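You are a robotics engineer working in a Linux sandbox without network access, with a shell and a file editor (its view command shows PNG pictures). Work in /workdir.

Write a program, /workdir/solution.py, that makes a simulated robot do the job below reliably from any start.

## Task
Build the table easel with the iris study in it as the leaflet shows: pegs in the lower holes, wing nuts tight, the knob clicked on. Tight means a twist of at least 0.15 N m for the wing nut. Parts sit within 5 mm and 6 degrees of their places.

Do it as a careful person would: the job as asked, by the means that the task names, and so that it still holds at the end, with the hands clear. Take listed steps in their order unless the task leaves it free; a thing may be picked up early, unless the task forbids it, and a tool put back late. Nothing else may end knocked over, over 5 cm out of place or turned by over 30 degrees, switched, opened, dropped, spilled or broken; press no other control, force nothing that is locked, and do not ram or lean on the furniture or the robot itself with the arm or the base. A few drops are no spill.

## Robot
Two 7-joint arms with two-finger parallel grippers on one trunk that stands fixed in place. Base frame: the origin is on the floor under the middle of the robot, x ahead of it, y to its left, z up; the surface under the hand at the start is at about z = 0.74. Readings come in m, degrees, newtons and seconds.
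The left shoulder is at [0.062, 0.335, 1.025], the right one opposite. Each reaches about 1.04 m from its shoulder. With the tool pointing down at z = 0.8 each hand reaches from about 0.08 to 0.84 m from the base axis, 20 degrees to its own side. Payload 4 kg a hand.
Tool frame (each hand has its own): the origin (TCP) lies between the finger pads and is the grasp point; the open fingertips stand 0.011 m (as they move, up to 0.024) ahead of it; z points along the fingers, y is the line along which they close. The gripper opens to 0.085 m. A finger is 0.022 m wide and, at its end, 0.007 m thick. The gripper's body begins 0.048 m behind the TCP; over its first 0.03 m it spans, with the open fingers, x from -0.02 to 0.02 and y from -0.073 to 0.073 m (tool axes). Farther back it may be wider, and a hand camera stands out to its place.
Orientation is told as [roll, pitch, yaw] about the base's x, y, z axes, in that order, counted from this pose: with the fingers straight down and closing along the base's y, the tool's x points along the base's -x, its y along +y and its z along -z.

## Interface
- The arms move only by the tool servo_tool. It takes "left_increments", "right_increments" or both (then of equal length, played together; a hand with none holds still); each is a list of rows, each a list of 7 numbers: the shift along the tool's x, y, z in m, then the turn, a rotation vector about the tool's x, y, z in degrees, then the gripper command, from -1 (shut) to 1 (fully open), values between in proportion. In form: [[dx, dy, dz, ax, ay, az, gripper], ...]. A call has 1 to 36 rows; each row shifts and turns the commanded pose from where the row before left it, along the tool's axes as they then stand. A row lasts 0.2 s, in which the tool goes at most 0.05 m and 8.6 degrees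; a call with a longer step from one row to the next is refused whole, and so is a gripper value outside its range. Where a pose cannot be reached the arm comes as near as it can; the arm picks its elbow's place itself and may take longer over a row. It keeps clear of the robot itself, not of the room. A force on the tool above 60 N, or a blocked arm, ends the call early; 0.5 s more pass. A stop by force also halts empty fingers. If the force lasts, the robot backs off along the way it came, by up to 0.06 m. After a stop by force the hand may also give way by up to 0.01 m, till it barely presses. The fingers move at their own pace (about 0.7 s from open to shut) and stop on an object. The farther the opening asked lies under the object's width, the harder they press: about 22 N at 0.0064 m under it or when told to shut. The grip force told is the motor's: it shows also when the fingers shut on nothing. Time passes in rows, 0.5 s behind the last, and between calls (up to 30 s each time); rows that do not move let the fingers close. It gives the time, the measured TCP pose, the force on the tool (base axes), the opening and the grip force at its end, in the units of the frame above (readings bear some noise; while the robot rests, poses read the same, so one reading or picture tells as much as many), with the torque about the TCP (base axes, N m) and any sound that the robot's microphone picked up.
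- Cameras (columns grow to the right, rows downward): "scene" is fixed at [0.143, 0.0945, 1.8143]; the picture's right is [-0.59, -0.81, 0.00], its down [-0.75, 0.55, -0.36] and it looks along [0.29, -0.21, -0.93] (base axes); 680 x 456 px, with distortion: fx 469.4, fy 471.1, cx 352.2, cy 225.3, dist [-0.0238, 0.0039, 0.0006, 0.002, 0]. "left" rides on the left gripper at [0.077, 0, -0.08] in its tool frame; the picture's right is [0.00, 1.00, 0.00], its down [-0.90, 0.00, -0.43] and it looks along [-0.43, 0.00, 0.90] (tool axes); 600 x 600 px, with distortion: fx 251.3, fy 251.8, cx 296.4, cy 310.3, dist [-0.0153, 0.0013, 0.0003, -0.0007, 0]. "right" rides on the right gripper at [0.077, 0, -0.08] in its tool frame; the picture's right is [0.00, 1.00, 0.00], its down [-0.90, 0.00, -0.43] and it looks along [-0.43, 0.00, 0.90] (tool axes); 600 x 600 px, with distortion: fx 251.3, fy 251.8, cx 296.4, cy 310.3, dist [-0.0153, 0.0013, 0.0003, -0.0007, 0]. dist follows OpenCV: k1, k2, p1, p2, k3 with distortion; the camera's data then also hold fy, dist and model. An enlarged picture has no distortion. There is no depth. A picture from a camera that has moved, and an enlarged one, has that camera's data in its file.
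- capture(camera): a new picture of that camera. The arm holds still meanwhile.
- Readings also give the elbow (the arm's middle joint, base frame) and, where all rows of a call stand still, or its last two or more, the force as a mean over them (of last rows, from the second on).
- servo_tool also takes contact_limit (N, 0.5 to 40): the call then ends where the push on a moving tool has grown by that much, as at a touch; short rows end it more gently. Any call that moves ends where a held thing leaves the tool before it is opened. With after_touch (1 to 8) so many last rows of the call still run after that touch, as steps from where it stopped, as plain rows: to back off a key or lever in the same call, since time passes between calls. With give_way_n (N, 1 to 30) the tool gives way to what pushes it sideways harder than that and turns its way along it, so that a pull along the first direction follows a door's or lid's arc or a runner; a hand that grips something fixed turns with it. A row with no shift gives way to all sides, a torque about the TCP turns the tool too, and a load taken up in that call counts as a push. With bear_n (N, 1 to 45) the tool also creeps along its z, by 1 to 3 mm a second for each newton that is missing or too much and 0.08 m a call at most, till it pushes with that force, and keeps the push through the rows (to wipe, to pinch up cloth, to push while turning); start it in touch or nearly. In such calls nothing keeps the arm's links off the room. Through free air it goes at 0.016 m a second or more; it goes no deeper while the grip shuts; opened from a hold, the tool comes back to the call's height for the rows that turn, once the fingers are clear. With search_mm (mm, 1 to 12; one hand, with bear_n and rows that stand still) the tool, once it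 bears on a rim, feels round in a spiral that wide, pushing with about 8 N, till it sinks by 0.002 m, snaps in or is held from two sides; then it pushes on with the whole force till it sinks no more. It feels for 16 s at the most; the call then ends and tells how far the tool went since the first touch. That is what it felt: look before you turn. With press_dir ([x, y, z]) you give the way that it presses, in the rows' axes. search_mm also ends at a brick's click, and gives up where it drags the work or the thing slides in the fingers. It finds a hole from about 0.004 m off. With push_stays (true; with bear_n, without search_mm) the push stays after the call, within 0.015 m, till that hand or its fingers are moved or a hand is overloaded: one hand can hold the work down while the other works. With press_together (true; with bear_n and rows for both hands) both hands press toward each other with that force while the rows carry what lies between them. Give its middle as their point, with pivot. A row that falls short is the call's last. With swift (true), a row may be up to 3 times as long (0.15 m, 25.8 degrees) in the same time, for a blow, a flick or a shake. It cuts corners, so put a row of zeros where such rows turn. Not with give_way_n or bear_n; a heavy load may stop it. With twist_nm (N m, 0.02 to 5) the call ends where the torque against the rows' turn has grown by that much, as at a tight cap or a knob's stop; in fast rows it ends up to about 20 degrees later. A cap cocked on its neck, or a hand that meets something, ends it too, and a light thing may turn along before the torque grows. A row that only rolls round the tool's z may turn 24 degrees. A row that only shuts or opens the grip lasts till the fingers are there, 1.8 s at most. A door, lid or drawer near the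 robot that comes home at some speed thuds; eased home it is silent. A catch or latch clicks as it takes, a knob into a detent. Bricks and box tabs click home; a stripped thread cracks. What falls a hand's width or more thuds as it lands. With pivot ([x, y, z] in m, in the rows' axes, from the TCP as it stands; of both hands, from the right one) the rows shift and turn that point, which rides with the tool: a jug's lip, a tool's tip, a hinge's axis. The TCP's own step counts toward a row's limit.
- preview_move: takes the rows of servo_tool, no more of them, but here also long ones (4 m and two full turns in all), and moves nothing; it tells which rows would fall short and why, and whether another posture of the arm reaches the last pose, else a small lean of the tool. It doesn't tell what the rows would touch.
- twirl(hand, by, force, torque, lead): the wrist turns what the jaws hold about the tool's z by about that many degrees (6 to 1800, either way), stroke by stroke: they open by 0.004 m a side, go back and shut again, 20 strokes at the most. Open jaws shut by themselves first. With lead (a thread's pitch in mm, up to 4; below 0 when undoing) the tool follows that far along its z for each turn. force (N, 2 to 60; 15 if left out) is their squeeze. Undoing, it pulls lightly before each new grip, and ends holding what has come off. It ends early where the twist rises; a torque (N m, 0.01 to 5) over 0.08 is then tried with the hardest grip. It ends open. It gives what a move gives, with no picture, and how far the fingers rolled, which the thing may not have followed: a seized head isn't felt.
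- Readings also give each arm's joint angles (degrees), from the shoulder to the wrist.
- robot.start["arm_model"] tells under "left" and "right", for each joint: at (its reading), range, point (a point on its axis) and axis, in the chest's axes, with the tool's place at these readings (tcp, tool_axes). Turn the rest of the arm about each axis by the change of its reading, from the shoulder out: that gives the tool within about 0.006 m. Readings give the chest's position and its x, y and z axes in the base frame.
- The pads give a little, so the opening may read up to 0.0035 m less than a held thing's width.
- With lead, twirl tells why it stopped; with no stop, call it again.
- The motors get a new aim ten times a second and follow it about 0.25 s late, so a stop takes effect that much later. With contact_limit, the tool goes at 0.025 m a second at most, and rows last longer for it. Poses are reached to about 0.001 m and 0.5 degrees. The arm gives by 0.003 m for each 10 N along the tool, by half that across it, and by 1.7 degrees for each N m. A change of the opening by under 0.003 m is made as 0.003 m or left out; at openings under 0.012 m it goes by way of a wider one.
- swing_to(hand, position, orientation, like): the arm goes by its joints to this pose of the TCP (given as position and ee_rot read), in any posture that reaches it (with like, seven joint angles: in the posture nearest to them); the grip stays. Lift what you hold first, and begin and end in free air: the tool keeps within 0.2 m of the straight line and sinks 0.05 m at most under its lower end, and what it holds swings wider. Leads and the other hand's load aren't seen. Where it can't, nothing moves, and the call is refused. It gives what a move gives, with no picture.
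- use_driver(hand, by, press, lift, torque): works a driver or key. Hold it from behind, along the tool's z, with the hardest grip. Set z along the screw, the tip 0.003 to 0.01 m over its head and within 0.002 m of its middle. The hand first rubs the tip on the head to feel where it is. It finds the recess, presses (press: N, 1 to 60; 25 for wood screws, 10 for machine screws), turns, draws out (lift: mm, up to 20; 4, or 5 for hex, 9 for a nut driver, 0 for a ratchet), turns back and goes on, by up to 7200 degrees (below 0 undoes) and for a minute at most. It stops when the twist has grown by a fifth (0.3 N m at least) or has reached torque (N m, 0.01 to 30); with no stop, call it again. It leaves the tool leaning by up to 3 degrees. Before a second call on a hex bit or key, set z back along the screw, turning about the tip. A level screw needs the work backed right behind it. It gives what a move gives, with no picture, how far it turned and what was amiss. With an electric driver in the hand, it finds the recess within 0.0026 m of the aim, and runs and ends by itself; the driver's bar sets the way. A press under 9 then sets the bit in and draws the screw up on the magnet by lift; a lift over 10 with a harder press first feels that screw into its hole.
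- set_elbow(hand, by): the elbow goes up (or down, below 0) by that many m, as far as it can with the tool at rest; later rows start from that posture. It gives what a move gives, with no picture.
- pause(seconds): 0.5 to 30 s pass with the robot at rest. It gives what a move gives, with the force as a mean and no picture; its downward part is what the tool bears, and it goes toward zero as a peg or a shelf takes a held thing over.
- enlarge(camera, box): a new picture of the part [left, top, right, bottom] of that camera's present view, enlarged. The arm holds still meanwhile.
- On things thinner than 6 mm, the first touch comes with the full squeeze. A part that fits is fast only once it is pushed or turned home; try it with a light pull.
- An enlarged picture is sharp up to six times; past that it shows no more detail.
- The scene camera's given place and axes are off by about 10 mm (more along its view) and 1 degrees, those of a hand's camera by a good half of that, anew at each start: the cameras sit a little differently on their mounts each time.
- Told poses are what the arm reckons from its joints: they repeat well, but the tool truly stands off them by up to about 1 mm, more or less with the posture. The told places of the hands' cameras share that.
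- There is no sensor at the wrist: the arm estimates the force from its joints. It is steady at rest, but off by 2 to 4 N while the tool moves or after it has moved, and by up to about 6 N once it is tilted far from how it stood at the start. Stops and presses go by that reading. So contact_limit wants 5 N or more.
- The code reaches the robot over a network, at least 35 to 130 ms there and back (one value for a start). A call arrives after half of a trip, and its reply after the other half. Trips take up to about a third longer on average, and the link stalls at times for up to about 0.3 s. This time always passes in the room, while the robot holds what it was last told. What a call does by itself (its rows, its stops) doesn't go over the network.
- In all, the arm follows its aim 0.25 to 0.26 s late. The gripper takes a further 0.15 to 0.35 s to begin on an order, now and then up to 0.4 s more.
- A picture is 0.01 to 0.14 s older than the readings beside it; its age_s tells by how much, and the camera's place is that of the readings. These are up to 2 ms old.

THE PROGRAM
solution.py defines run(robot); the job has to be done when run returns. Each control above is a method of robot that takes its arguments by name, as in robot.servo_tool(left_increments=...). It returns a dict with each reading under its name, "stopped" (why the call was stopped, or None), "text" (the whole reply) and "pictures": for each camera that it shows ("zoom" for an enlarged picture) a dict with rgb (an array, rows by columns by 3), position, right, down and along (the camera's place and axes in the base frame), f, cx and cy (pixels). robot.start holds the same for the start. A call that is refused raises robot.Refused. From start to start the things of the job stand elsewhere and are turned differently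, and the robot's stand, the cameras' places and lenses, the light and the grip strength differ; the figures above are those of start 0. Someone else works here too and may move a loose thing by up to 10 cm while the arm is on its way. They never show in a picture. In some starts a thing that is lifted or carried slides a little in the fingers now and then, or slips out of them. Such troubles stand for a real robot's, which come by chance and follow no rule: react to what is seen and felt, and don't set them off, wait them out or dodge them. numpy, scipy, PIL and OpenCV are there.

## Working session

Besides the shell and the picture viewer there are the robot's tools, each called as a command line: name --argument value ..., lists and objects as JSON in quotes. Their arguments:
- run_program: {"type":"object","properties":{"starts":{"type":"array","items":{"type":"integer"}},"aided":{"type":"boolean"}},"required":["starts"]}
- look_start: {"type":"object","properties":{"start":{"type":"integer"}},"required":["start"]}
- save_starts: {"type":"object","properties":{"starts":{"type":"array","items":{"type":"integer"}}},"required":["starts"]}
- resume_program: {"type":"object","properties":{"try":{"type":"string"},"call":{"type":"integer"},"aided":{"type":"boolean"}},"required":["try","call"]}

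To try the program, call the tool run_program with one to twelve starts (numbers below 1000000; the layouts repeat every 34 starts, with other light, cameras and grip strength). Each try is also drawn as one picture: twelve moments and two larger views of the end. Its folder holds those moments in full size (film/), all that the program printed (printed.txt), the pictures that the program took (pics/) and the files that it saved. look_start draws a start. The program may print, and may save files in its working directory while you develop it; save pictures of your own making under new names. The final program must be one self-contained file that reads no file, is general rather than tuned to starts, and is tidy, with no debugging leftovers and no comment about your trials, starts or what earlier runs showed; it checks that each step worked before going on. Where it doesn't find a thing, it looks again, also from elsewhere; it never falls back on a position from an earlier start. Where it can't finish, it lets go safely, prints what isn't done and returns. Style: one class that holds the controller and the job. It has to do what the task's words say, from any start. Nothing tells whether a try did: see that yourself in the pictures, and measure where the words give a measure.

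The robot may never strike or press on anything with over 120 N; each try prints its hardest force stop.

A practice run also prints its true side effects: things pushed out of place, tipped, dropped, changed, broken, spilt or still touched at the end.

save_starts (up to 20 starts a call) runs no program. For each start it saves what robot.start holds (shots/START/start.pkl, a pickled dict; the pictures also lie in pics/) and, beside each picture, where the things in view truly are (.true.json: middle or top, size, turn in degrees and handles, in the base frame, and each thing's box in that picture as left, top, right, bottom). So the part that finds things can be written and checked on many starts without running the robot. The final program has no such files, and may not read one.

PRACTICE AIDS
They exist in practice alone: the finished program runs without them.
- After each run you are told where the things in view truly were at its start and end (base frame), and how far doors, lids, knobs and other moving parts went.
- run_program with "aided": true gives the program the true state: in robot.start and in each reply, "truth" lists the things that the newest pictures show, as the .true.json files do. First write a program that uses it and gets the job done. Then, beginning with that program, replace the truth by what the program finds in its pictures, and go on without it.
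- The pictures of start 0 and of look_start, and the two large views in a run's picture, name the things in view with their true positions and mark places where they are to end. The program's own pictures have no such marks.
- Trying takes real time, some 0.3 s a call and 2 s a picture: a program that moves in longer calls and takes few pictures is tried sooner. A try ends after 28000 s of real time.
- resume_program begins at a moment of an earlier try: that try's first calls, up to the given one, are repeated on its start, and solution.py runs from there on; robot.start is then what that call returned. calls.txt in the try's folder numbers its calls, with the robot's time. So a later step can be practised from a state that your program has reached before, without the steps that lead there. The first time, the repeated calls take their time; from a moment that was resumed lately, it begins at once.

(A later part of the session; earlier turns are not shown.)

```bash
cd /workdir && sed -n 255,282p src/s_handle.py && cat src/t_job.py src/p_look.py
```

```text
        A peg that catches shoves the light easel along unfelt. So it goes in by stages, with a look after each.
        """
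        hand, peg, out = move.hand, move.step.name == 'peg', self.across(move.step)[1]
        for stage in (0.012, 0.006, -0.0005) if peg else (-0.002,):
            self.push(hand, moved(self.before_seat(move, (0, 0, 0)), offset + stage * out))
            off = self.off_seat(move)
            if off @ out < max(stage, 0) + move.step.slack:
                self.measure(move, 0.7, 0.006 * peg)
                if self.off_seat(move) @ out < max(stage, 0) + move.step.slack + 0.001 * (not peg):
                    continue
                off += out * ((self.off_seat(move) - off) @ out)
            back = np.linalg.norm(move.step.leads[0]) - self.off_seat(move) @ out if peg else 0.005
            self.run_through(hand, straight(hand.aim, moved(hand.aim, back * out), 0.005))
            self.measure(move, 0.7, -0.006 * peg)
            return off
        return None

    def first_belief(self, move):
        """For each of the OFFSETS, how likely it is that the seat lies so far off where it was measured."""
        eye = (move.hand.aim @ move.hand.camera)[:3, 3]
        sight = self.across(move.step)[0] @ unit(apply(self.site, move.step.mates[0][1]) - eye)
        doubt = 0.00087 ** 2 * (np.eye(2) + 2 * np.outer(sight, sight))
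        return (1 + (OFFSETS @ np.linalg.inv(doubt) * OFFSETS).sum(2)) ** -2.5

    @staticmethod
    def best_offset(belief):
        chance = ndimage.gaussian_filter(ndimage.uniform_filter(belief, 11), 2.5)

    # ------------------------------------------------------------ the job

    def advance(self):
        """Does the next thing that brings the easel on."""
        part = next((part for part in self.built()[::-1] if not part.fast), None)
        if part:
            self.unsure = part
            {'nut': self.tighten, 'knob': self.click_on, 'peg': self.push_home}[part.name](part)
            self.unsure = None
            return
        name = LEAFLET[self.done].name
        if any(part.last is not None for part in self.missing()) or all(part.name != name for part in self.loose()):
            self.search()
        if all(part.name != name for part in self.loose()):
            self.spent[self.done] += PATIENCE // 4
            self.unsure = self.done and next(part for part in self.missing() if part.name == name)
            raise Trouble(f'the {name} is not to be found')
        if self.site is None:
            self.choose_site()
            return
        move = self.plan()
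        if move.tool is None:
            self.shove(move)
            return
        self.pick(move)
        if move.step and self.done:
            self.clicked, self.unsure = False, move.part
            self.seat(move)
            self.unsure = None
        else:
            self.lay(move.hand, move.goal, move.tool, move.place, move.lean)
            if move.step:
                self.enter(move.part)
                self.site = move.part.pose
        move.part.shunned = []

    def back_off(self):
        """Draws the hands out of where they are, and lays what they hold back where it came from."""
        for hand in self.hands:
            way, hand.escape = hand.escape, []
            if way and hand.load is None and self.reading(hand, 'gripper_force') > 1:
                self.set_jaws(hand, self.reading(hand, 'opening') + FINGER_ROOM)
            if not all(self.push(hand, pose) < 0.012 for pose in way) and hand.load is not None:
                part = hand.load
                self.let_go(hand, -LIFT * hand.aim[:3, 2])
                self.lose(part)
            if hand.load is not None:
                self.lay(hand, hand.origin.pose, inverse(hand.origin.pose) @ hand.origin.tool, hand.origin.joints)

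    def set_down(self, hand):
        """Lowers what a hand still holds till it touches, and lets go of it there."""
        if hand.load is not None:
            self.push(hand, moved(hand.aim, (self.height - hand.aim[2, 3]) * UP))
            self.let_go(hand, LIFT * UP)

    def relocate(self, views):
        """Finds the easel in the views, wherever near its site it has been shoved; tells how well it shows."""
        spots = plane_grid(self.site[:3, 3], 0.12, 0.003).reshape(-1, 3)
        yaws, starts = heading(self.site[:3, 0]) + np.arange(-36, 37, 1.5), []
        for view, (part, step) in itertools.product(views, zip(self.built()[:3], LEAFLET)):
            stuff = foreground(view, part.sort.tone, (), self.height)
            places = best_places(view, stuff, outline_of(part.sort, step.seat), spots, yaws, 2)
            starts += [inverse(self.site) @ place for place, _ in places]
        self.level()
        return self.refit(views, self.built(), self.site, (4, 4, 1, 0, 0, 3), starts, 0.006).share

    def review(self):
        """Looks at the easel from two sides, to tell whether its last part has left it or the next has fallen in."""
        height = max(self.centre(part)[2] for part in self.built())
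        views = self.look_around(self.hands, np.array([*self.site[:2, 3], (height + self.height) / 2]), 0.3, [(20, 40)] * 2)
        last, doubted, self.unsure = self.built()[-1], self.unsure, None
        if not views:
            return
        checked = last.fast and (last is doubted or not last.sort.small and self.number(doubted) >= self.done)
        if self.relocate(views) < 0.5 and self.done == 1:
            self.strike_off(last)
            self.site = None
        elif self.done > 1 and checked and not self.is_seated(views):
            self.strike_off(last)
        elif self.done < len(LEAFLET) and doubted.pose is None and doubted.name == LEAFLET[self.done].name:
            step, nut = LEAFLET[self.done], doubted.name == 'nut'
            doubted.pose = self.target(step) @ step.seat
            starts = [turn('z', angle) for angle in range(15, 180, 15) if nut]
            result = self.refit(views, [doubted], doubted.pose, PLAY[step.name], starts, 0.003)
            if result.count > 20 and result.share > (0.3 if nut and doubted.last is None else 0.65):
                doubted.last = None
                self.enter(doubted)
            else:
                doubted.pose = None

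    def is_finished(self):
        return self.done == len(LEAFLET) and all(part.fast for part in self.parts)

    def build(self):
        """Builds the easel; after a trouble it backs off, looks again and goes on, as long as its patience lasts."""
        tasks = [self.survey]
        while (tasks or not self.is_finished()) and max(self.spent) < PATIENCE:
            task = tasks.pop(0) if tasks else self.advance
            self.spent[self.done] += 1
            try:
                task()
            except Exception as trouble:
                print(f'With {self.done} parts in place: {trouble}.')
                tasks = [self.back_off] + [self.survey] * ('unseen' in self.fixtures) + [self.review] * bool(self.unsure)

    def finish(self):
        """Lets go of everything, clears the hands away and tells what is not done."""
        for hand, task in itertools.product(self.hands, (lambda _: self.back_off(), self.set_down, self.park)):
            try:
                task(hand)
            except Exception as trouble:
                print(f'While clearing away: {trouble}.')
        undone = [part.name for number, part in enumerate(self.parts) if number >= self.done or not part.fast]
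        print('Not done: ' + ', '.join(undone) + '.' if undone else 'The easel is built.')


def run(robot):
    builder = EaselBuilder(robot)
    builder.build()
    builder.finish()

    # ------------------------------------------------------------ measuring in pictures

    def picture(self, hand, points=None, margin=12):
        """A new view from a hand's camera (from the scene camera for no hand), enlarged round the points."""
        lens = hand.lens if hand else self.scene
        mount = hand.mount if hand else self.scene_mount
        lens.pose = (self.tool(hand) @ hand.camera if hand else lens.told) @ mount
        size = lens.size
        if points is not None:
            uv = np.clip(project(lens, points), 0, size - 1)
            share = float(np.clip(((np.ptp(uv, axis=0) + 2 * margin) / size).max(), 1 / 5, 1))
        if points is None or share > 0.9:
            view = make_view(self.call('capture', camera=lens.camera)['pictures'][lens.camera], lens.camera)
        else:
            low = np.clip((uv.min(0) + uv.max(0) - share * size) / 2, 0, size * (1 - share))
            box = np.concatenate([low, low + share * size]).astype(int).tolist()
            view = make_view(self.call('enlarge', camera=lens.camera, box=box)['pictures']['zoom'], lens.camera)
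        view.hand, view.pose = hand, view.told @ mount
        if hand:
            hand.pictures += 1
            hand.camera = between(hand.camera, inverse(self.tool(hand)) @ view.told, 1 / hand.pictures)
            view.tool = view.told @ inverse(hand.camera)
        view.blockers = [(CHEST[None], np.eye(4), 0.0)]
        for each in self.hands:
            boxes = hand_boxes(float(self.reading(each, 'opening')))
            view.blockers += ([(boxes[:9], self.tool(each), 0.0)] if each is hand
                              else as_blockers(self.arm_boxes(each), -0.008))
        return view

    def adjust(self, views, groups, reach, shown=None, cover=None, without=None):
        """Fits groups of parts to the views; each group is (parts, pivot, spreads in mm and degrees).

        The result tells the new poses, and for each part how many samples were in sight and matched.
        reach is how far off, in metres, the parts may appear at first.
        """
        parts = list({id(part): part for members, _, _ in groups for part in members}.values())
        spreads = np.array([spread for _, _, spread in groups], float) * ([MM] * 3 + [np.pi / 180] * 3)
        free, starts = spreads > 0, [view.pose for view in views]
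        pivots = [(pivot, inverse(pivot)) for _, pivot, _ in groups]
        poses = {}

        def arrange(numbers):
            sixes = np.zeros(spreads.shape)
            sixes[free] = numbers
            poses.update({id(part): part.pose for part in parts})
            for (members, _, _), (pivot, back), six in zip(groups[::-1], pivots[::-1], sixes[::-1]):
                motion = pivot @ nudge(six) @ back
                poses.update({id(part): motion @ poses[id(part)] for part in members})
            return [(part, view, start, part.sort.form, poses[id(part)]) for view, start in zip(views, starts)
                    for part in shown or parts]

        def others(part, _):
            return [(each.sort.form.solids, poses.get(id(each), each.pose), -0.0004) for each in self.parts
                    if each is not part and each is not without and each.pose is not None
                    and np.linalg.norm(each.pose[:3, 3] - part.pose[:3, 3]) < 0.35]

        near = np.median([np.linalg.norm(apply(p.pose, p.sort.form.middle) - starts[0][:3, 3]) for p in shown or parts])
        widest = float(np.clip(reach * views[0].f / near, 3, 30))
        reaches = [r for r in (widest, widest / 2, widest / 4) if r > 3] + [3, 2]
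        result = fit(arrange, spreads[free] if cover is None else cover + np.diag(spreads[free] ** 2), reaches, others)
        sights = arrange(result.numbers)
        result.poses = {key: rigid(pose) for key, pose in poses.items()}
        result.score = result.count * (result.share - 0.4)
        result.seen = {id(part): (0, 0.0) for part in parts}
        for (part, *_), (count, share) in zip(sights, result.support):
            before = result.seen[id(part)]
            result.seen[id(part)] = (before[0] + count, (before[0] * before[1] + count * share) / max(before[0] + count, 1))
        return result

    def accept(self, result):
        """Takes over the poses that a fit has found."""
        for part in self.parts:
            part.pose = result.poses.get(id(part), part.pose)
        if self.done:
            self.site = self.parts[0].pose

    def refit(self, views, parts, pivot, spread, starts, reach):
        """Fits a rigid group of parts from where it is thought to be and from other starts, and keeps what fits best."""
        homes, best = [part.pose for part in parts], None
        for start in [np.eye(4), *starts]:
            for part, home in zip(parts, homes):
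                part.pose = pivot @ start @ inverse(pivot) @ home
            result = self.adjust(views, [(parts, pivot @ start, spread)], reach)
            if best is None or result.score > best.score + 3 + 0.1 * abs(best.score):
                best = result
        self.accept(best)
        return best

    def find_easel(self, view, point):
        """Fits the easel to a view; it may have been shoved a little, or turned about a point."""
        starts = [start for side in (-1, 1) for start in (shift(x=0.005 * side), shift(y=0.005 * side), turn('z', 3 * side))]
        result = self.refit([view], self.built(), frame(self.site[:3, :3], point), (3, 3, 1, 0, 0, 2), starts, 0.005)
        if result.count > 40 and result.share < 0.4:
            raise Trouble('the easel is not where it was')
```

```bash
cd /workdir && cat src/r_survey.py src/c_vision.py
```

```text
    # ------------------------------------------------------------ surveying the room

    def resting_place(self, hand):
        """A pose and posture beside the trunk in which the arm hides little of the table from the scene camera."""
        side, choices = np.sign(hand.arm.shoulder[1]), []
        watched = apply(inverse(self.scene.pose), plane_grid(self.middle, 0.45, 0.03))
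        for angle in (15, 40, 65, 90):
            place = hand.arm.shoulder + apply(turn('z', side * angle), (0.33, 0, 0.09))
            poses = np.array([pose_from_reading(place, (0, 0, side * (angle + yaw))) for yaw in (-30, 10, 50, 90)])
            joints = postures(hand.arm, poses)
            cost = strain(hand.arm, joints) + np.abs(np.nan_to_num(joints) - self.joints(hand)).max(2) / 300
            for i, k in zip(*np.unravel_index(np.argsort(cost, None)[:4], cost.shape)):
                if np.isfinite(cost[i, k]):
                    mask = silhouette(self.scene, as_blockers(self.arm_boxes(hand, joints[i, k]), 0.0))
                    hides = np.nanmean(look_up(self.scene, mask, watched))
                    choices.append(Record(pose=poses[i], joints=joints[i, k],
                                          cost=cost[i, k] + 12 * hides + abs(angle - 30) / 150))
        return min(choices, key=lambda choice: choice.cost)

    def park(self, hand):
        if apart(self.tool(hand), hand.rest.pose)[0] > 0.02:
            self.travel(hand, hand.rest.pose, hand.rest.joints)

    def bring(self, hand, pose, joints):
        """Takes a hand to a pose over the table, with the other one out of the way."""
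        self.park(self.other(hand))
        self.travel(hand, pose, joints)

    def read_room(self, view):
        """Finds the table's edges and the leaflet in a view; tells whether they showed well."""
        corner, lengths = table_corner(view, self.middle, np.arange(-60, 91))
        spots = plane_grid(self.middle, 0.7, 0.01).reshape(-1, 3)
        local = apply(inverse(corner), spots)
        yaws = heading(corner[:3, 0]) - 90 + np.arange(-36, 37, 2.0)
        board, score = best_places(view, tone_map(view, 'paper') / 0.25, board_outline(),
                                   spots[(local[:, 0] > 0.25) & (local[:, 1] < -0.1)], yaws, 1)[0]
        depth = apply(inverse(corner), board[:3, 3])[0] + 0.19
        self.table = Record(pose=corner, depth=depth)
        self.fixtures['leaflet'] = np.concatenate([placed(block(440, (-8, 30), (-10, 310))[None], board @ BOARD_LEAN)[0],
                                                   placed(block(440, (60, 260), (0, 100))[None], board)[0]])
        self.fixtures['wall'] = placed(block((0, 500), 3000, (-700, 1500))[None], corner @ shift(depth))[0]
        return lengths[0] > 0.25 and lengths[1] > 0.1 and score > 0.5

    def stuff(self, view, tone, without=None):
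        """The map of a view that shows where there is such stuff, with the things that are known blanked out."""
        if tone not in view.maps:
            view.maps[tone] = foreground(view, tone, as_blockers(self.fixtures['leaflet'], -0.005), self.height)
        covered = silhouette(view, as_blockers(self.fixtures.get('rack', ()), -0.002))
        for part in self.parts:
            if part is not without and part.pose is not None:
                if view.maps.get(id(part), [None])[0] is not part.pose:
                    view.maps[id(part)] = part.pose, silhouette(view, [(part.sort.form.solids, part.pose, -0.001)])
                covered |= view.maps[id(part)][1]
        return np.where(covered, np.nan, view.maps[tone])

    def guesses(self, view, name, any_way):
        """Yields the poses in which the outline of a kind of part shows on the table in a view."""
        sort = KINDS[name]
        stuff, points = self.stuff(view, sort.tone), plane_grid(self.middle, 0.75, 0.003)
        for rest in sort.rests if any_way else sort.rests[:1]:
            rest = moved(rest, RACK_FLOOR * UP) if name == 'study' and rest[2, 2] > 0.9 else rest
            outline = outline_of(sort, rest)
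            tops = apply(inverse(view.pose), points + outline.points[:, :2, 2].max() * UP)
            spots = points[ndimage.binary_dilation(look_up(view, stuff, tops) > 0.4, iterations=4)]
            spots = spots[self.within(spots) > 0]
            pace = np.clip(np.degrees(0.007 / np.ptp(outline.points[..., :2], axis=(0, 1)).max()), 2, 15)
            yaws = np.arange(0, 360 if sort.small else 180, pace)
            for place, score in best_places(view, stuff, outline, spots, yaws, 6) if len(spots) else ():
                if score > 0.35:
                    yield place @ rest
                    yield flipped(sort, place @ rest)

    def rated(self, name, pose, views, sag=0.0, without=None):
        """A part fitted to the views from this pose on, with a mark up to 1 for how well it shows in the best two."""
        sort = KINDS[name]
        guess = Record(name=name, sort=sort, pose=pose)
        spread = (3, 3, sag, 0, 0, min(0.4 / np.ptp(sort.form.bounds, axis=1).max(), 12))
        rolls = bool(name == 'nut' and abs(pose[2, 2]) < 0.2)
        groups = [([guess], shift(*self.centre(guess)), spread)] + [([guess], pose, (0, 0, 0, 0, 0, 15))] * rolls
        result = self.adjust(views, groups, 0.005, without=without)
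        guess.pose, marks = result.poses[id(guess)], []
        outline = outline_of(sort, guess.pose)
        for view, (count, share) in zip(views, result.support):
            contrast, sight = stands_out(view, self.stuff(view, sort.tone, without), outline)
            if count > 8 and sight > 0.45:
                marks.append(0.6 * share + 0.4 * contrast - 0.3 * max(0.8 - sight, 0))
        guess.mark, guess.sighted = float(np.mean(sorted(marks)[-2:] or [0])), bool(marks)
        guess.share, guess.score = result.share, result.score
        guess.pose = unrolled(guess.pose, pose) if rolls else guess.pose
        sight = self.centre(guess) - views[0].pose[:3, 3]
        guess.pose = moved(guess.pose, sight * (pose[2, 3] - guess.pose[2, 3]) / sight[2])
        return guess

    def likeliest(self, part, views, sag=0.0):
        """Of the ways in which a part may lie within its outline, the one that the views bear out best."""
        first = self.rated(part.name, part.pose, views, sag, part)
        for offset in np.array([(1, 0, 0), (0, 1, 0), (-1, 0, 0), (0, -1, 0)]) * 0.004 if first.share < 0.8 else ():
            other = self.rated(part.name, moved(part.pose, offset), views, sag, part)
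            first = other if other.score > first.score + 2 + 0.1 * abs(first.score) else first
        guesses = [first] + [self.rated(part.name, pose, views, sag, part) for pose in lookalikes(part.sort, first.pose)[1:]]
        for guess in guesses:
            if part.name == 'study':
                guess.score = 10 * sum(painted(view, guess.pose) for view in views)
            elif part.name == 'upright':
                guess.score += 20 * sum(bored(view, guess.pose) for view in views)
            elif guess.pose[2, :3] @ part.sort.rests[0][2, :3] < -0.9:
                guess.score -= 0.2 * abs(guess.score)
            guess.expected = guess is first
        return max(guesses, key=lambda guess: guess.score + guess.expected * (3 + 0.1 * abs(guess.score)))

    def detect(self, view, views, least, any_way=False, sag=0.0):
        """Looks in a view for the parts that are missing, the large ones first, and takes those that the views bear out."""
        for small in (False, True):
            names = {part.name for part in self.missing() if part.sort.small == small}
            found = [self.rated(name, pose, [view], sag) for name in sorted(names) for pose in self.guesses(view, name, any_way)]
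            found = [self.rated(guess.name, guess.pose, views, sag) for guess in found if guess.mark > least - 0.12]
            for guess, (name, place) in itertools.product(found, self.mirages):
                guess.mark -= 0.1 * (guess.name == name and np.linalg.norm(self.centre(guess) - place) < 0.008)
            for guess in sorted(found, key=lambda guess: -guess.mark):
                part = next((part for part in self.missing() if part.name == guess.name), None)
                taken = np.concatenate([hull_at(each.sort, each.pose) for each in self.parts
                                        if each.pose is not None] + [self.fixtures['leaflet']])
                if part and guess.mark > least and clearance(placed(guess.sort.form.hull, guess.pose), taken)[0] > -0.003:
                    part.pose, part.last = guess.pose, None
                    part.pose = self.likeliest(part, views, sag).pose
                    if part.name == 'study' and part.pose[2, 2] > 0.9:
                        self.fixtures['rack'] = placed(RACK[None], part.pose)[0]

    def find_room(self):
        """Looks till the table's edges and the leaflet show well, and returns the view that shows them."""
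        for hand in (None, None, *self.hands):
            spot = hand and self.viewpoint([hand], self.middle, 0.5, (), (20, 40))
            if spot:
                self.bring(hand, spot.pose, spot.joints)
            view = self.picture(hand)
            if self.read_room(view):
                return view
        raise Trouble('the table and the leaflet cannot be made out')

    def survey(self):
        """Finds the table, the leaflet and the parts, and how the cameras sit on their mounts."""
        self.fixtures['unseen'] = placed(block((250, 1500), 3000, (0, 940))[None], np.eye(4))[0]
        for hand in self.hands:
            hand.rest = self.resting_place(hand)
        for hand in self.hands:
            self.park(hand)
        overview = self.find_room()
        self.fixtures['unseen'] = placed(block((250, 1500), 3000, (0, 880))[None], np.eye(4))[0]
        tiles = [self.picture(None, apply(self.table.pose @ shift(0.22, y), corners(block(480, 420, (0, 50)))))
                 for y in (-0.17, -0.42, -0.67)]
        views = []
        for hand in self.hands:
            out = (self.middle - hand.arm.shoulder) * (1, 1, 0)
            point = self.middle - unit(out) * max(np.linalg.norm(out) - 0.58, 0)
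            views += self.look_around([hand], point, 0.33, ((0, 20), (0, 20), (40,)))
        for view in views:
            if sum(not part.sort.small for part in self.loose()) < 4:
                self.detect(view, [view], 0.7, sag=8)
        if sum(not part.sort.small for part in self.loose()) < 3:
            raise Trouble('too few parts are in sight')
        self.calibrate(views + tiles, True)
        for part in self.loose():
            self.lose(part)
        self.fixtures.pop('rack', None)
        overview.pose = overview.told @ (overview.hand.mount if overview.hand else self.scene_mount)
        self.read_room(overview)
        for least, view in itertools.product((0.75, 0.65), tiles + views):
            self.detect(view, views + tiles, least)
        self.calibrate(views + tiles, False)
        self.search()
        del self.fixtures['unseen']

    def outlooks(self, near):
        """Yields views from one place after another, first of the table round a point and then of all the rest."""
        for hand in self.hands:
            if apart(self.tool(hand), hand.rest.pose)[0] > 0.02:
                yield self.picture(hand)
        for hand in self.hands:
            self.park(hand)
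        yield self.picture(None, near + corners(block(400, 400, (0, 50))))
        yield from self.look_around(self.hands, near, 0.3, ((0, 20), (20, 40)))
        points = apply(self.table.pose, [(x, y, 0) for x in (0.12, 0.36) for y in np.arange(-0.12, -1.0, -0.22)])
        points = sorted(points, key=lambda point: np.linalg.norm(point - near))
        for hand in self.hands:
            self.park(hand)
        for point in points:
            yield self.picture(None, point + corners(block(340, 340, (0, 50))))
        for point in points:
            yield from self.look_around(self.hands, point, 0.3)

    def search(self):
        """Looks for the missing parts, in whatever way they may lie."""
        near = next((part.last for part in self.missing() if part.last is not None), self.middle)
        views = []
        for view in self.outlooks(np.array([*near[:2], self.height])) if self.missing() else ():
            views = [view, *views[:3]]
            self.detect(view, views, 0.72 if len(views) < 4 else 0.66, any_way=True)
            if not self.missing():
                break
        for part in self.missing():
            part.last, self.mirages = None, []
        self.ghosts = []

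    def verify(self, view, parts, least):
        """Makes sure that a view shows the loose parts that it should, and measures those seen from close by."""
        for part in parts:
            guess = self.rated(part.name, part.pose, [view], without=part)
            if guess.sighted and guess.mark < least:
                self.lose(part)
            elif view.hand and (guess.mark > 0.65 or not guess.sighted and guess.share > 0.7):
                part.pose = guess.pose
        gone = next((part for part in parts if part.pose is None), None)
        if gone:
            raise Trouble(f'the {gone.name} is not where it was')

    def look_over(self, hand, part):
        """Measures a lying part and its neighbours from close by; tells whether it lies the way it was thought to."""
        view = self.picture(hand, apply(part.pose, corners(part.sort.form.bounds + (-0.025, 0.025))))
        near = [each for each in self.loose() if each is not part and each.name != 'study'
                and clearance(hull_at(each.sort, each.pose)[None], hull_at(part.sort, part.pose))[0] < 0.04]
        guess = self.likeliest(part, [view])
        if (guess.mark if guess.sighted else guess.share) < 0.5:
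            self.disbelieve(part)
            raise Trouble(f'the {part.name} is not where it was')
        part.pose = guess.pose
        self.verify(view, near, 0.35)
        return guess.expected

    def glance(self):
        """Makes sure with the scene camera that nobody has moved a loose part."""
        parts = self.loose()
        points = np.concatenate([apply(part.pose, corners(part.sort.form.bounds)) for part in parts])
        self.verify(self.picture(None, points), parts, 0.3)


# ---------------------------------------------------------------- pictures

def make_view(picture, camera):
    """A picture without distortion, with its camera's told pose."""
    image = picture['rgb']
    f, centre = float(picture['f']), np.array([picture['cx'], picture['cy']], float)
    if picture.get('dist') is not None:
        lens = np.array([[f, 0, centre[0]], [0, picture.get('fy', f), centre[1]], [0, 0, 1]])
        ideal = np.array([[f, 0, centre[0]], [0, f, centre[1]], [0, 0, 1]])
        image = cv2.undistort(image, lens, np.asarray(picture['dist'], float), None, ideal)
    axes = np.stack([picture['right'], picture['down'], picture['along']], 1)
    told = frame(Rotation.from_matrix(axes).as_matrix(), picture['position'])
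    return Record(camera=camera, image=image, f=f, centre=centre, told=told, pose=told,
                  size=np.array(image.shape[1::-1]), blockers=[], maps={})


def pixels(view, seen):
    """Pixels of points that are given in the camera's frame."""
    return view.centre + view.f * seen[..., :2] / np.maximum(seen[..., 2:], 1e-3)


def project(view, points):
    return pixels(view, apply(inverse(view.pose), points))


def on_plane(view, uv, height):
    uv = np.asarray(uv, float)
    rays = np.concatenate([(uv - view.centre) / view.f, np.ones(uv.shape[:-1] + (1,))], -1) @ view.pose[:3, :3].T
    return view.pose[:3, 3] + rays * ((height - view.pose[2, 3]) / np.minimum(rays[..., 2:], -1e-6))


def hidden(points, eye, boxes, slack):
    """Whether any of the boxes, made smaller by slack, lies between each point and the eye."""
    if not len(boxes) or not len(points):
        return np.zeros(len(points), bool)
    way = eye - points
    way = np.where(np.abs(way) < 1e-9, 1e-9, way)[:, None]
    a = (boxes[:, :, 0] + slack - points[:, None]) / way
    b = (boxes[:, :, 1] - slack - points[:, None]) / way
    enter, leave = np.minimum(a, b).max(2), np.maximum(a, b).min(2)
    return ((enter < leave) & (leave > 0) & (enter < 1)).any(1)


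def edge_table(form, eye):
    """The shape's edges and the outlines of its rods as seen from the eye, fillets allowed for."""
    start, end, first, second = form.start, form.end, form.first, form.second
    sight = unit(eye - (start + end) / 2)
    a, b = (first * sight).sum(1), (second * sight).sum(1)
    facing = np.where(form.convex, np.maximum(a, b) > 0.03, np.minimum(a, b) > 0.03)
    outline = form.convex & (np.minimum(a, b) <= 0)
    facing &= form.sharp | outline
    out = unit(np.cross(end - start, sight))
    out *= np.sign((out * (first + second)).sum(1))[:, None]
    offset = form.radius[:, None] * (np.where(outline[:, None], out, unit(first + second)) - first - second)
    start, end = start + offset, end + offset
    for x, y, z0, z1, radius in form.rods:
        to = (eye - (x, y, 0)) * (1, 1, 0)
        near = min(radius / max(np.linalg.norm(to), 1e-6), 1.0)
        for side in (-1, 1):
            normal = near * unit(to) + side * np.sqrt(1 - near ** 2) * np.cross(UP, unit(to))
            start = np.vstack([start, (x, y, z0) + radius * normal])
            end = np.vstack([end, (x, y, z1) + radius * normal])
            facing, outline, out = np.append(facing, near < 0.5), np.append(outline, True), np.vstack([out, normal])
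    return start, end, facing, outline, out


def edge_samples(view, form, pose, others=(), gap=7.0):
    """Points on the edges of a shape that the view shows; others are (boxes, pose, slack) in the way."""
    to_camera = inverse(view.pose) @ pose
    eye = inverse(to_camera)[:3, 3]
    start, end, facing, outline, out = edge_table(form, eye)
    depth = np.maximum(np.minimum(apply(to_camera, start)[:, 2], apply(to_camera, end)[:, 2]), 0.05)
    across = np.linalg.norm(np.cross(end - start, unit(eye - (start + end) / 2)), axis=1)
    spread = np.cumsum(np.minimum(view.f * across / depth / gap, 150) * facing)
    count = np.diff(np.floor(spread + 0.5), prepend=0).astype(int)
    edge = np.repeat(np.arange(len(start)), count)
    share = (np.arange(len(edge)) - np.repeat(np.cumsum(count) - count, count) + 0.5) / np.maximum(count[edge], 1)
    points = start[edge] + share[:, None] * (end - start)[edge]
    seen = apply(to_camera, points)
    uv = pixels(view, seen)
    keep = (seen[:, 2] > 0.02) & (uv > 4).all(1) & (uv < view.size - 5).all(1)
    keep[keep] = ~hidden(points[keep] + 0.0015 * unit(eye - points[keep]), eye, form.solids,
                         0.0001 + 0.4 * form.radius.max())
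    for boxes, place, slack in (*others, *view.blockers):
        into = inverse(place) @ pose
        keep[keep] = ~hidden(apply(into, points[keep]), apply(into, eye), boxes, slack)
    edge, points, uv = edge[keep], points[keep], uv[keep]
    along = unit(pixels(view, apply(to_camera, points + 1e-4 * unit(end - start)[edge])) - uv)
    normal = along[:, ::-1] * (1, -1)
    normal *= np.where(((pixels(view, apply(to_camera, points + 1e-4 * out[edge])) - uv) * normal).sum(1) < 0,
                       -1, 1)[:, None]
    return Record(points=points, uv=uv, normal=normal, edge=edge, share=share[keep], outline=outline[edge])


def slopes(view):
    """The picture's gradients along its columns and rows, with the dark tones stretched."""
    if not hasattr(view, 'slopes'):
        image = cv2.GaussianBlur(view.image.astype(np.float32), (0, 0), 0.7)
        image = 255 * ((image + 12) / 267) ** 0.75
        view.slopes = [cv2.Scharr(image, cv2.CV_32F, *d, scale=1 / 32) for d in ((1, 0), (0, 1))]
    return view.slopes


def edge_profiles(view, samples, reach):
    """How strong an edge the picture shows at each step across each sample."""
    steps = np.arange(-reach - 1, reach + 2)
    along = samples.normal[:, ::-1] * (-1, 1)
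    total = np.zeros((2, len(along), len(steps), 3), np.float32)
    for side in (-1.5, 0, 1.5):
        at = ((samples.uv + side * along)[:, None] + steps[:, None] * samples.normal[:, None]).astype(np.float32)
        for k, slope in enumerate(slopes(view)):
            total[k] += cv2.remap(slope, at[..., 0], at[..., 1], cv2.INTER_LINEAR) / 3
    across, lengthwise = (np.linalg.norm(total[0] * d[:, None, :1] + total[1] * d[:, None, 1:], axis=2)
                          for d in (samples.normal, along))
    return steps, across, lengthwise


def edge_matches(view, samples, reach, keep=3):
    """For each sample the offsets and strengths of the best picture edges within reach pixels."""
    steps, across, lengthwise = edge_profiles(view, samples, reach)
    before, here, after = across[:, :-2], across[:, 1:-1], across[:, 2:]
    peak = (here > before) & (here >= after) & (here > 2.5) & (here > 2 * lengthwise[:, 1:-1])
    offset = steps[1:-1] + 0.5 * (before - after) / np.minimum(before - 2 * here + after, -1e-6) * peak
    strength = peak * here / (here + 8)
    best = np.argsort(-strength * np.exp(-0.5 * (offset / reach) ** 2), 1)[:, :keep]
    return np.take_along_axis(offset, best, 1), np.take_along_axis(strength, best, 1)


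def fit(arrange, spread, reaches, others, start=None):
    """Fits numbers with the given spreads (or covariance), so that the shapes' edges lie on the pictures' edges.

    arrange(numbers) lists (key, view, camera pose, shape, pose). reaches are the search widths,
    in pixels, of the rounds. The result holds the numbers, their uncertainty and, for each
    listed sight, the number of samples and the share of them that found an edge.
    """
    spread = np.linalg.cholesky(spread) if np.ndim(spread) == 2 else np.diag(spread)
    numbers = np.zeros(len(spread)) if start is None else np.linalg.solve(spread, start)
    information, support = np.eye(len(spread)), []

    def in_camera(x):
        return [inverse(camera) @ pose for _, _, camera, _, pose in arrange(spread @ x)]

    for reach in reaches:
        sights, now = arrange(spread @ numbers), in_camera(numbers)
        probes = [in_camera(numbers + 1e-3 * e) for e in np.eye(len(spread))]
        rows, offsets, strengths, weights, owners = [], [], [], [], []
        for i, (key, view, camera, form, pose) in enumerate(sights):
            view.pose = camera
            samples = edge_samples(view, form, pose, others(key, view))
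            if len(samples.uv) < 6:
                continue
            row = np.zeros((len(samples.uv), len(spread)))
            for k, probe in enumerate(probes):
                if np.abs(probe[i] - now[i]).max() > 1e-13:
                    row[:, k] = ((pixels(view, apply(probe[i], samples.points)) - samples.uv)
                                 * samples.normal).sum(1) / 1e-3
            offset, strength = edge_matches(view, samples, int(np.ceil(reach)))
            rows.append(row)
            offsets.append(offset)
            strengths.append(strength)
            weights.append(1 / (1 + np.bincount(samples.edge)[samples.edge] / 8))
            owners.append(np.full(len(row), i))
        if not rows:
            support = [(0, 0.0)] * len(sights)
            break
        rows, offsets, strengths, weights, owners = map(np.concatenate, (rows, offsets, strengths, weights, owners))
        step = np.zeros(len(spread))
        for width in np.maximum(reach * np.array([0.6, 0.45, 0.35, 0.25, 0.2, 0.2]), 0.7):
            miss = offsets - (rows @ step)[:, None]
            belief = strengths / (1 + (miss / width) ** 2) ** 2
            pick = belief.argmax(1)[:, None]
            weight = weights * np.take_along_axis(belief, pick, 1)[:, 0] / width ** 2
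            information = rows.T @ (rows * weight[:, None]) + np.eye(len(spread))
            step = np.linalg.solve(information, rows.T @ (weight * np.take_along_axis(offsets, pick, 1)[:, 0]) - numbers)
        numbers = numbers + step
        found = ((np.abs(offsets - (rows @ step)[:, None]) < 1.5) & (strengths > 0)).any(1)
        support = [(int((owners == i).sum()), float(found[owners == i].mean()) if (owners == i).any() else 0.0)
                   for i in range(len(sights))]
    cover = spread @ np.linalg.inv(information) @ spread.T
    count = sum(n for n, _ in support)
    return Record(numbers=spread @ numbers, cover=cover, error=np.sqrt(np.diag(cover)), support=support, count=count,
                  share=sum(n * s for n, s in support) / max(count, 1))
```

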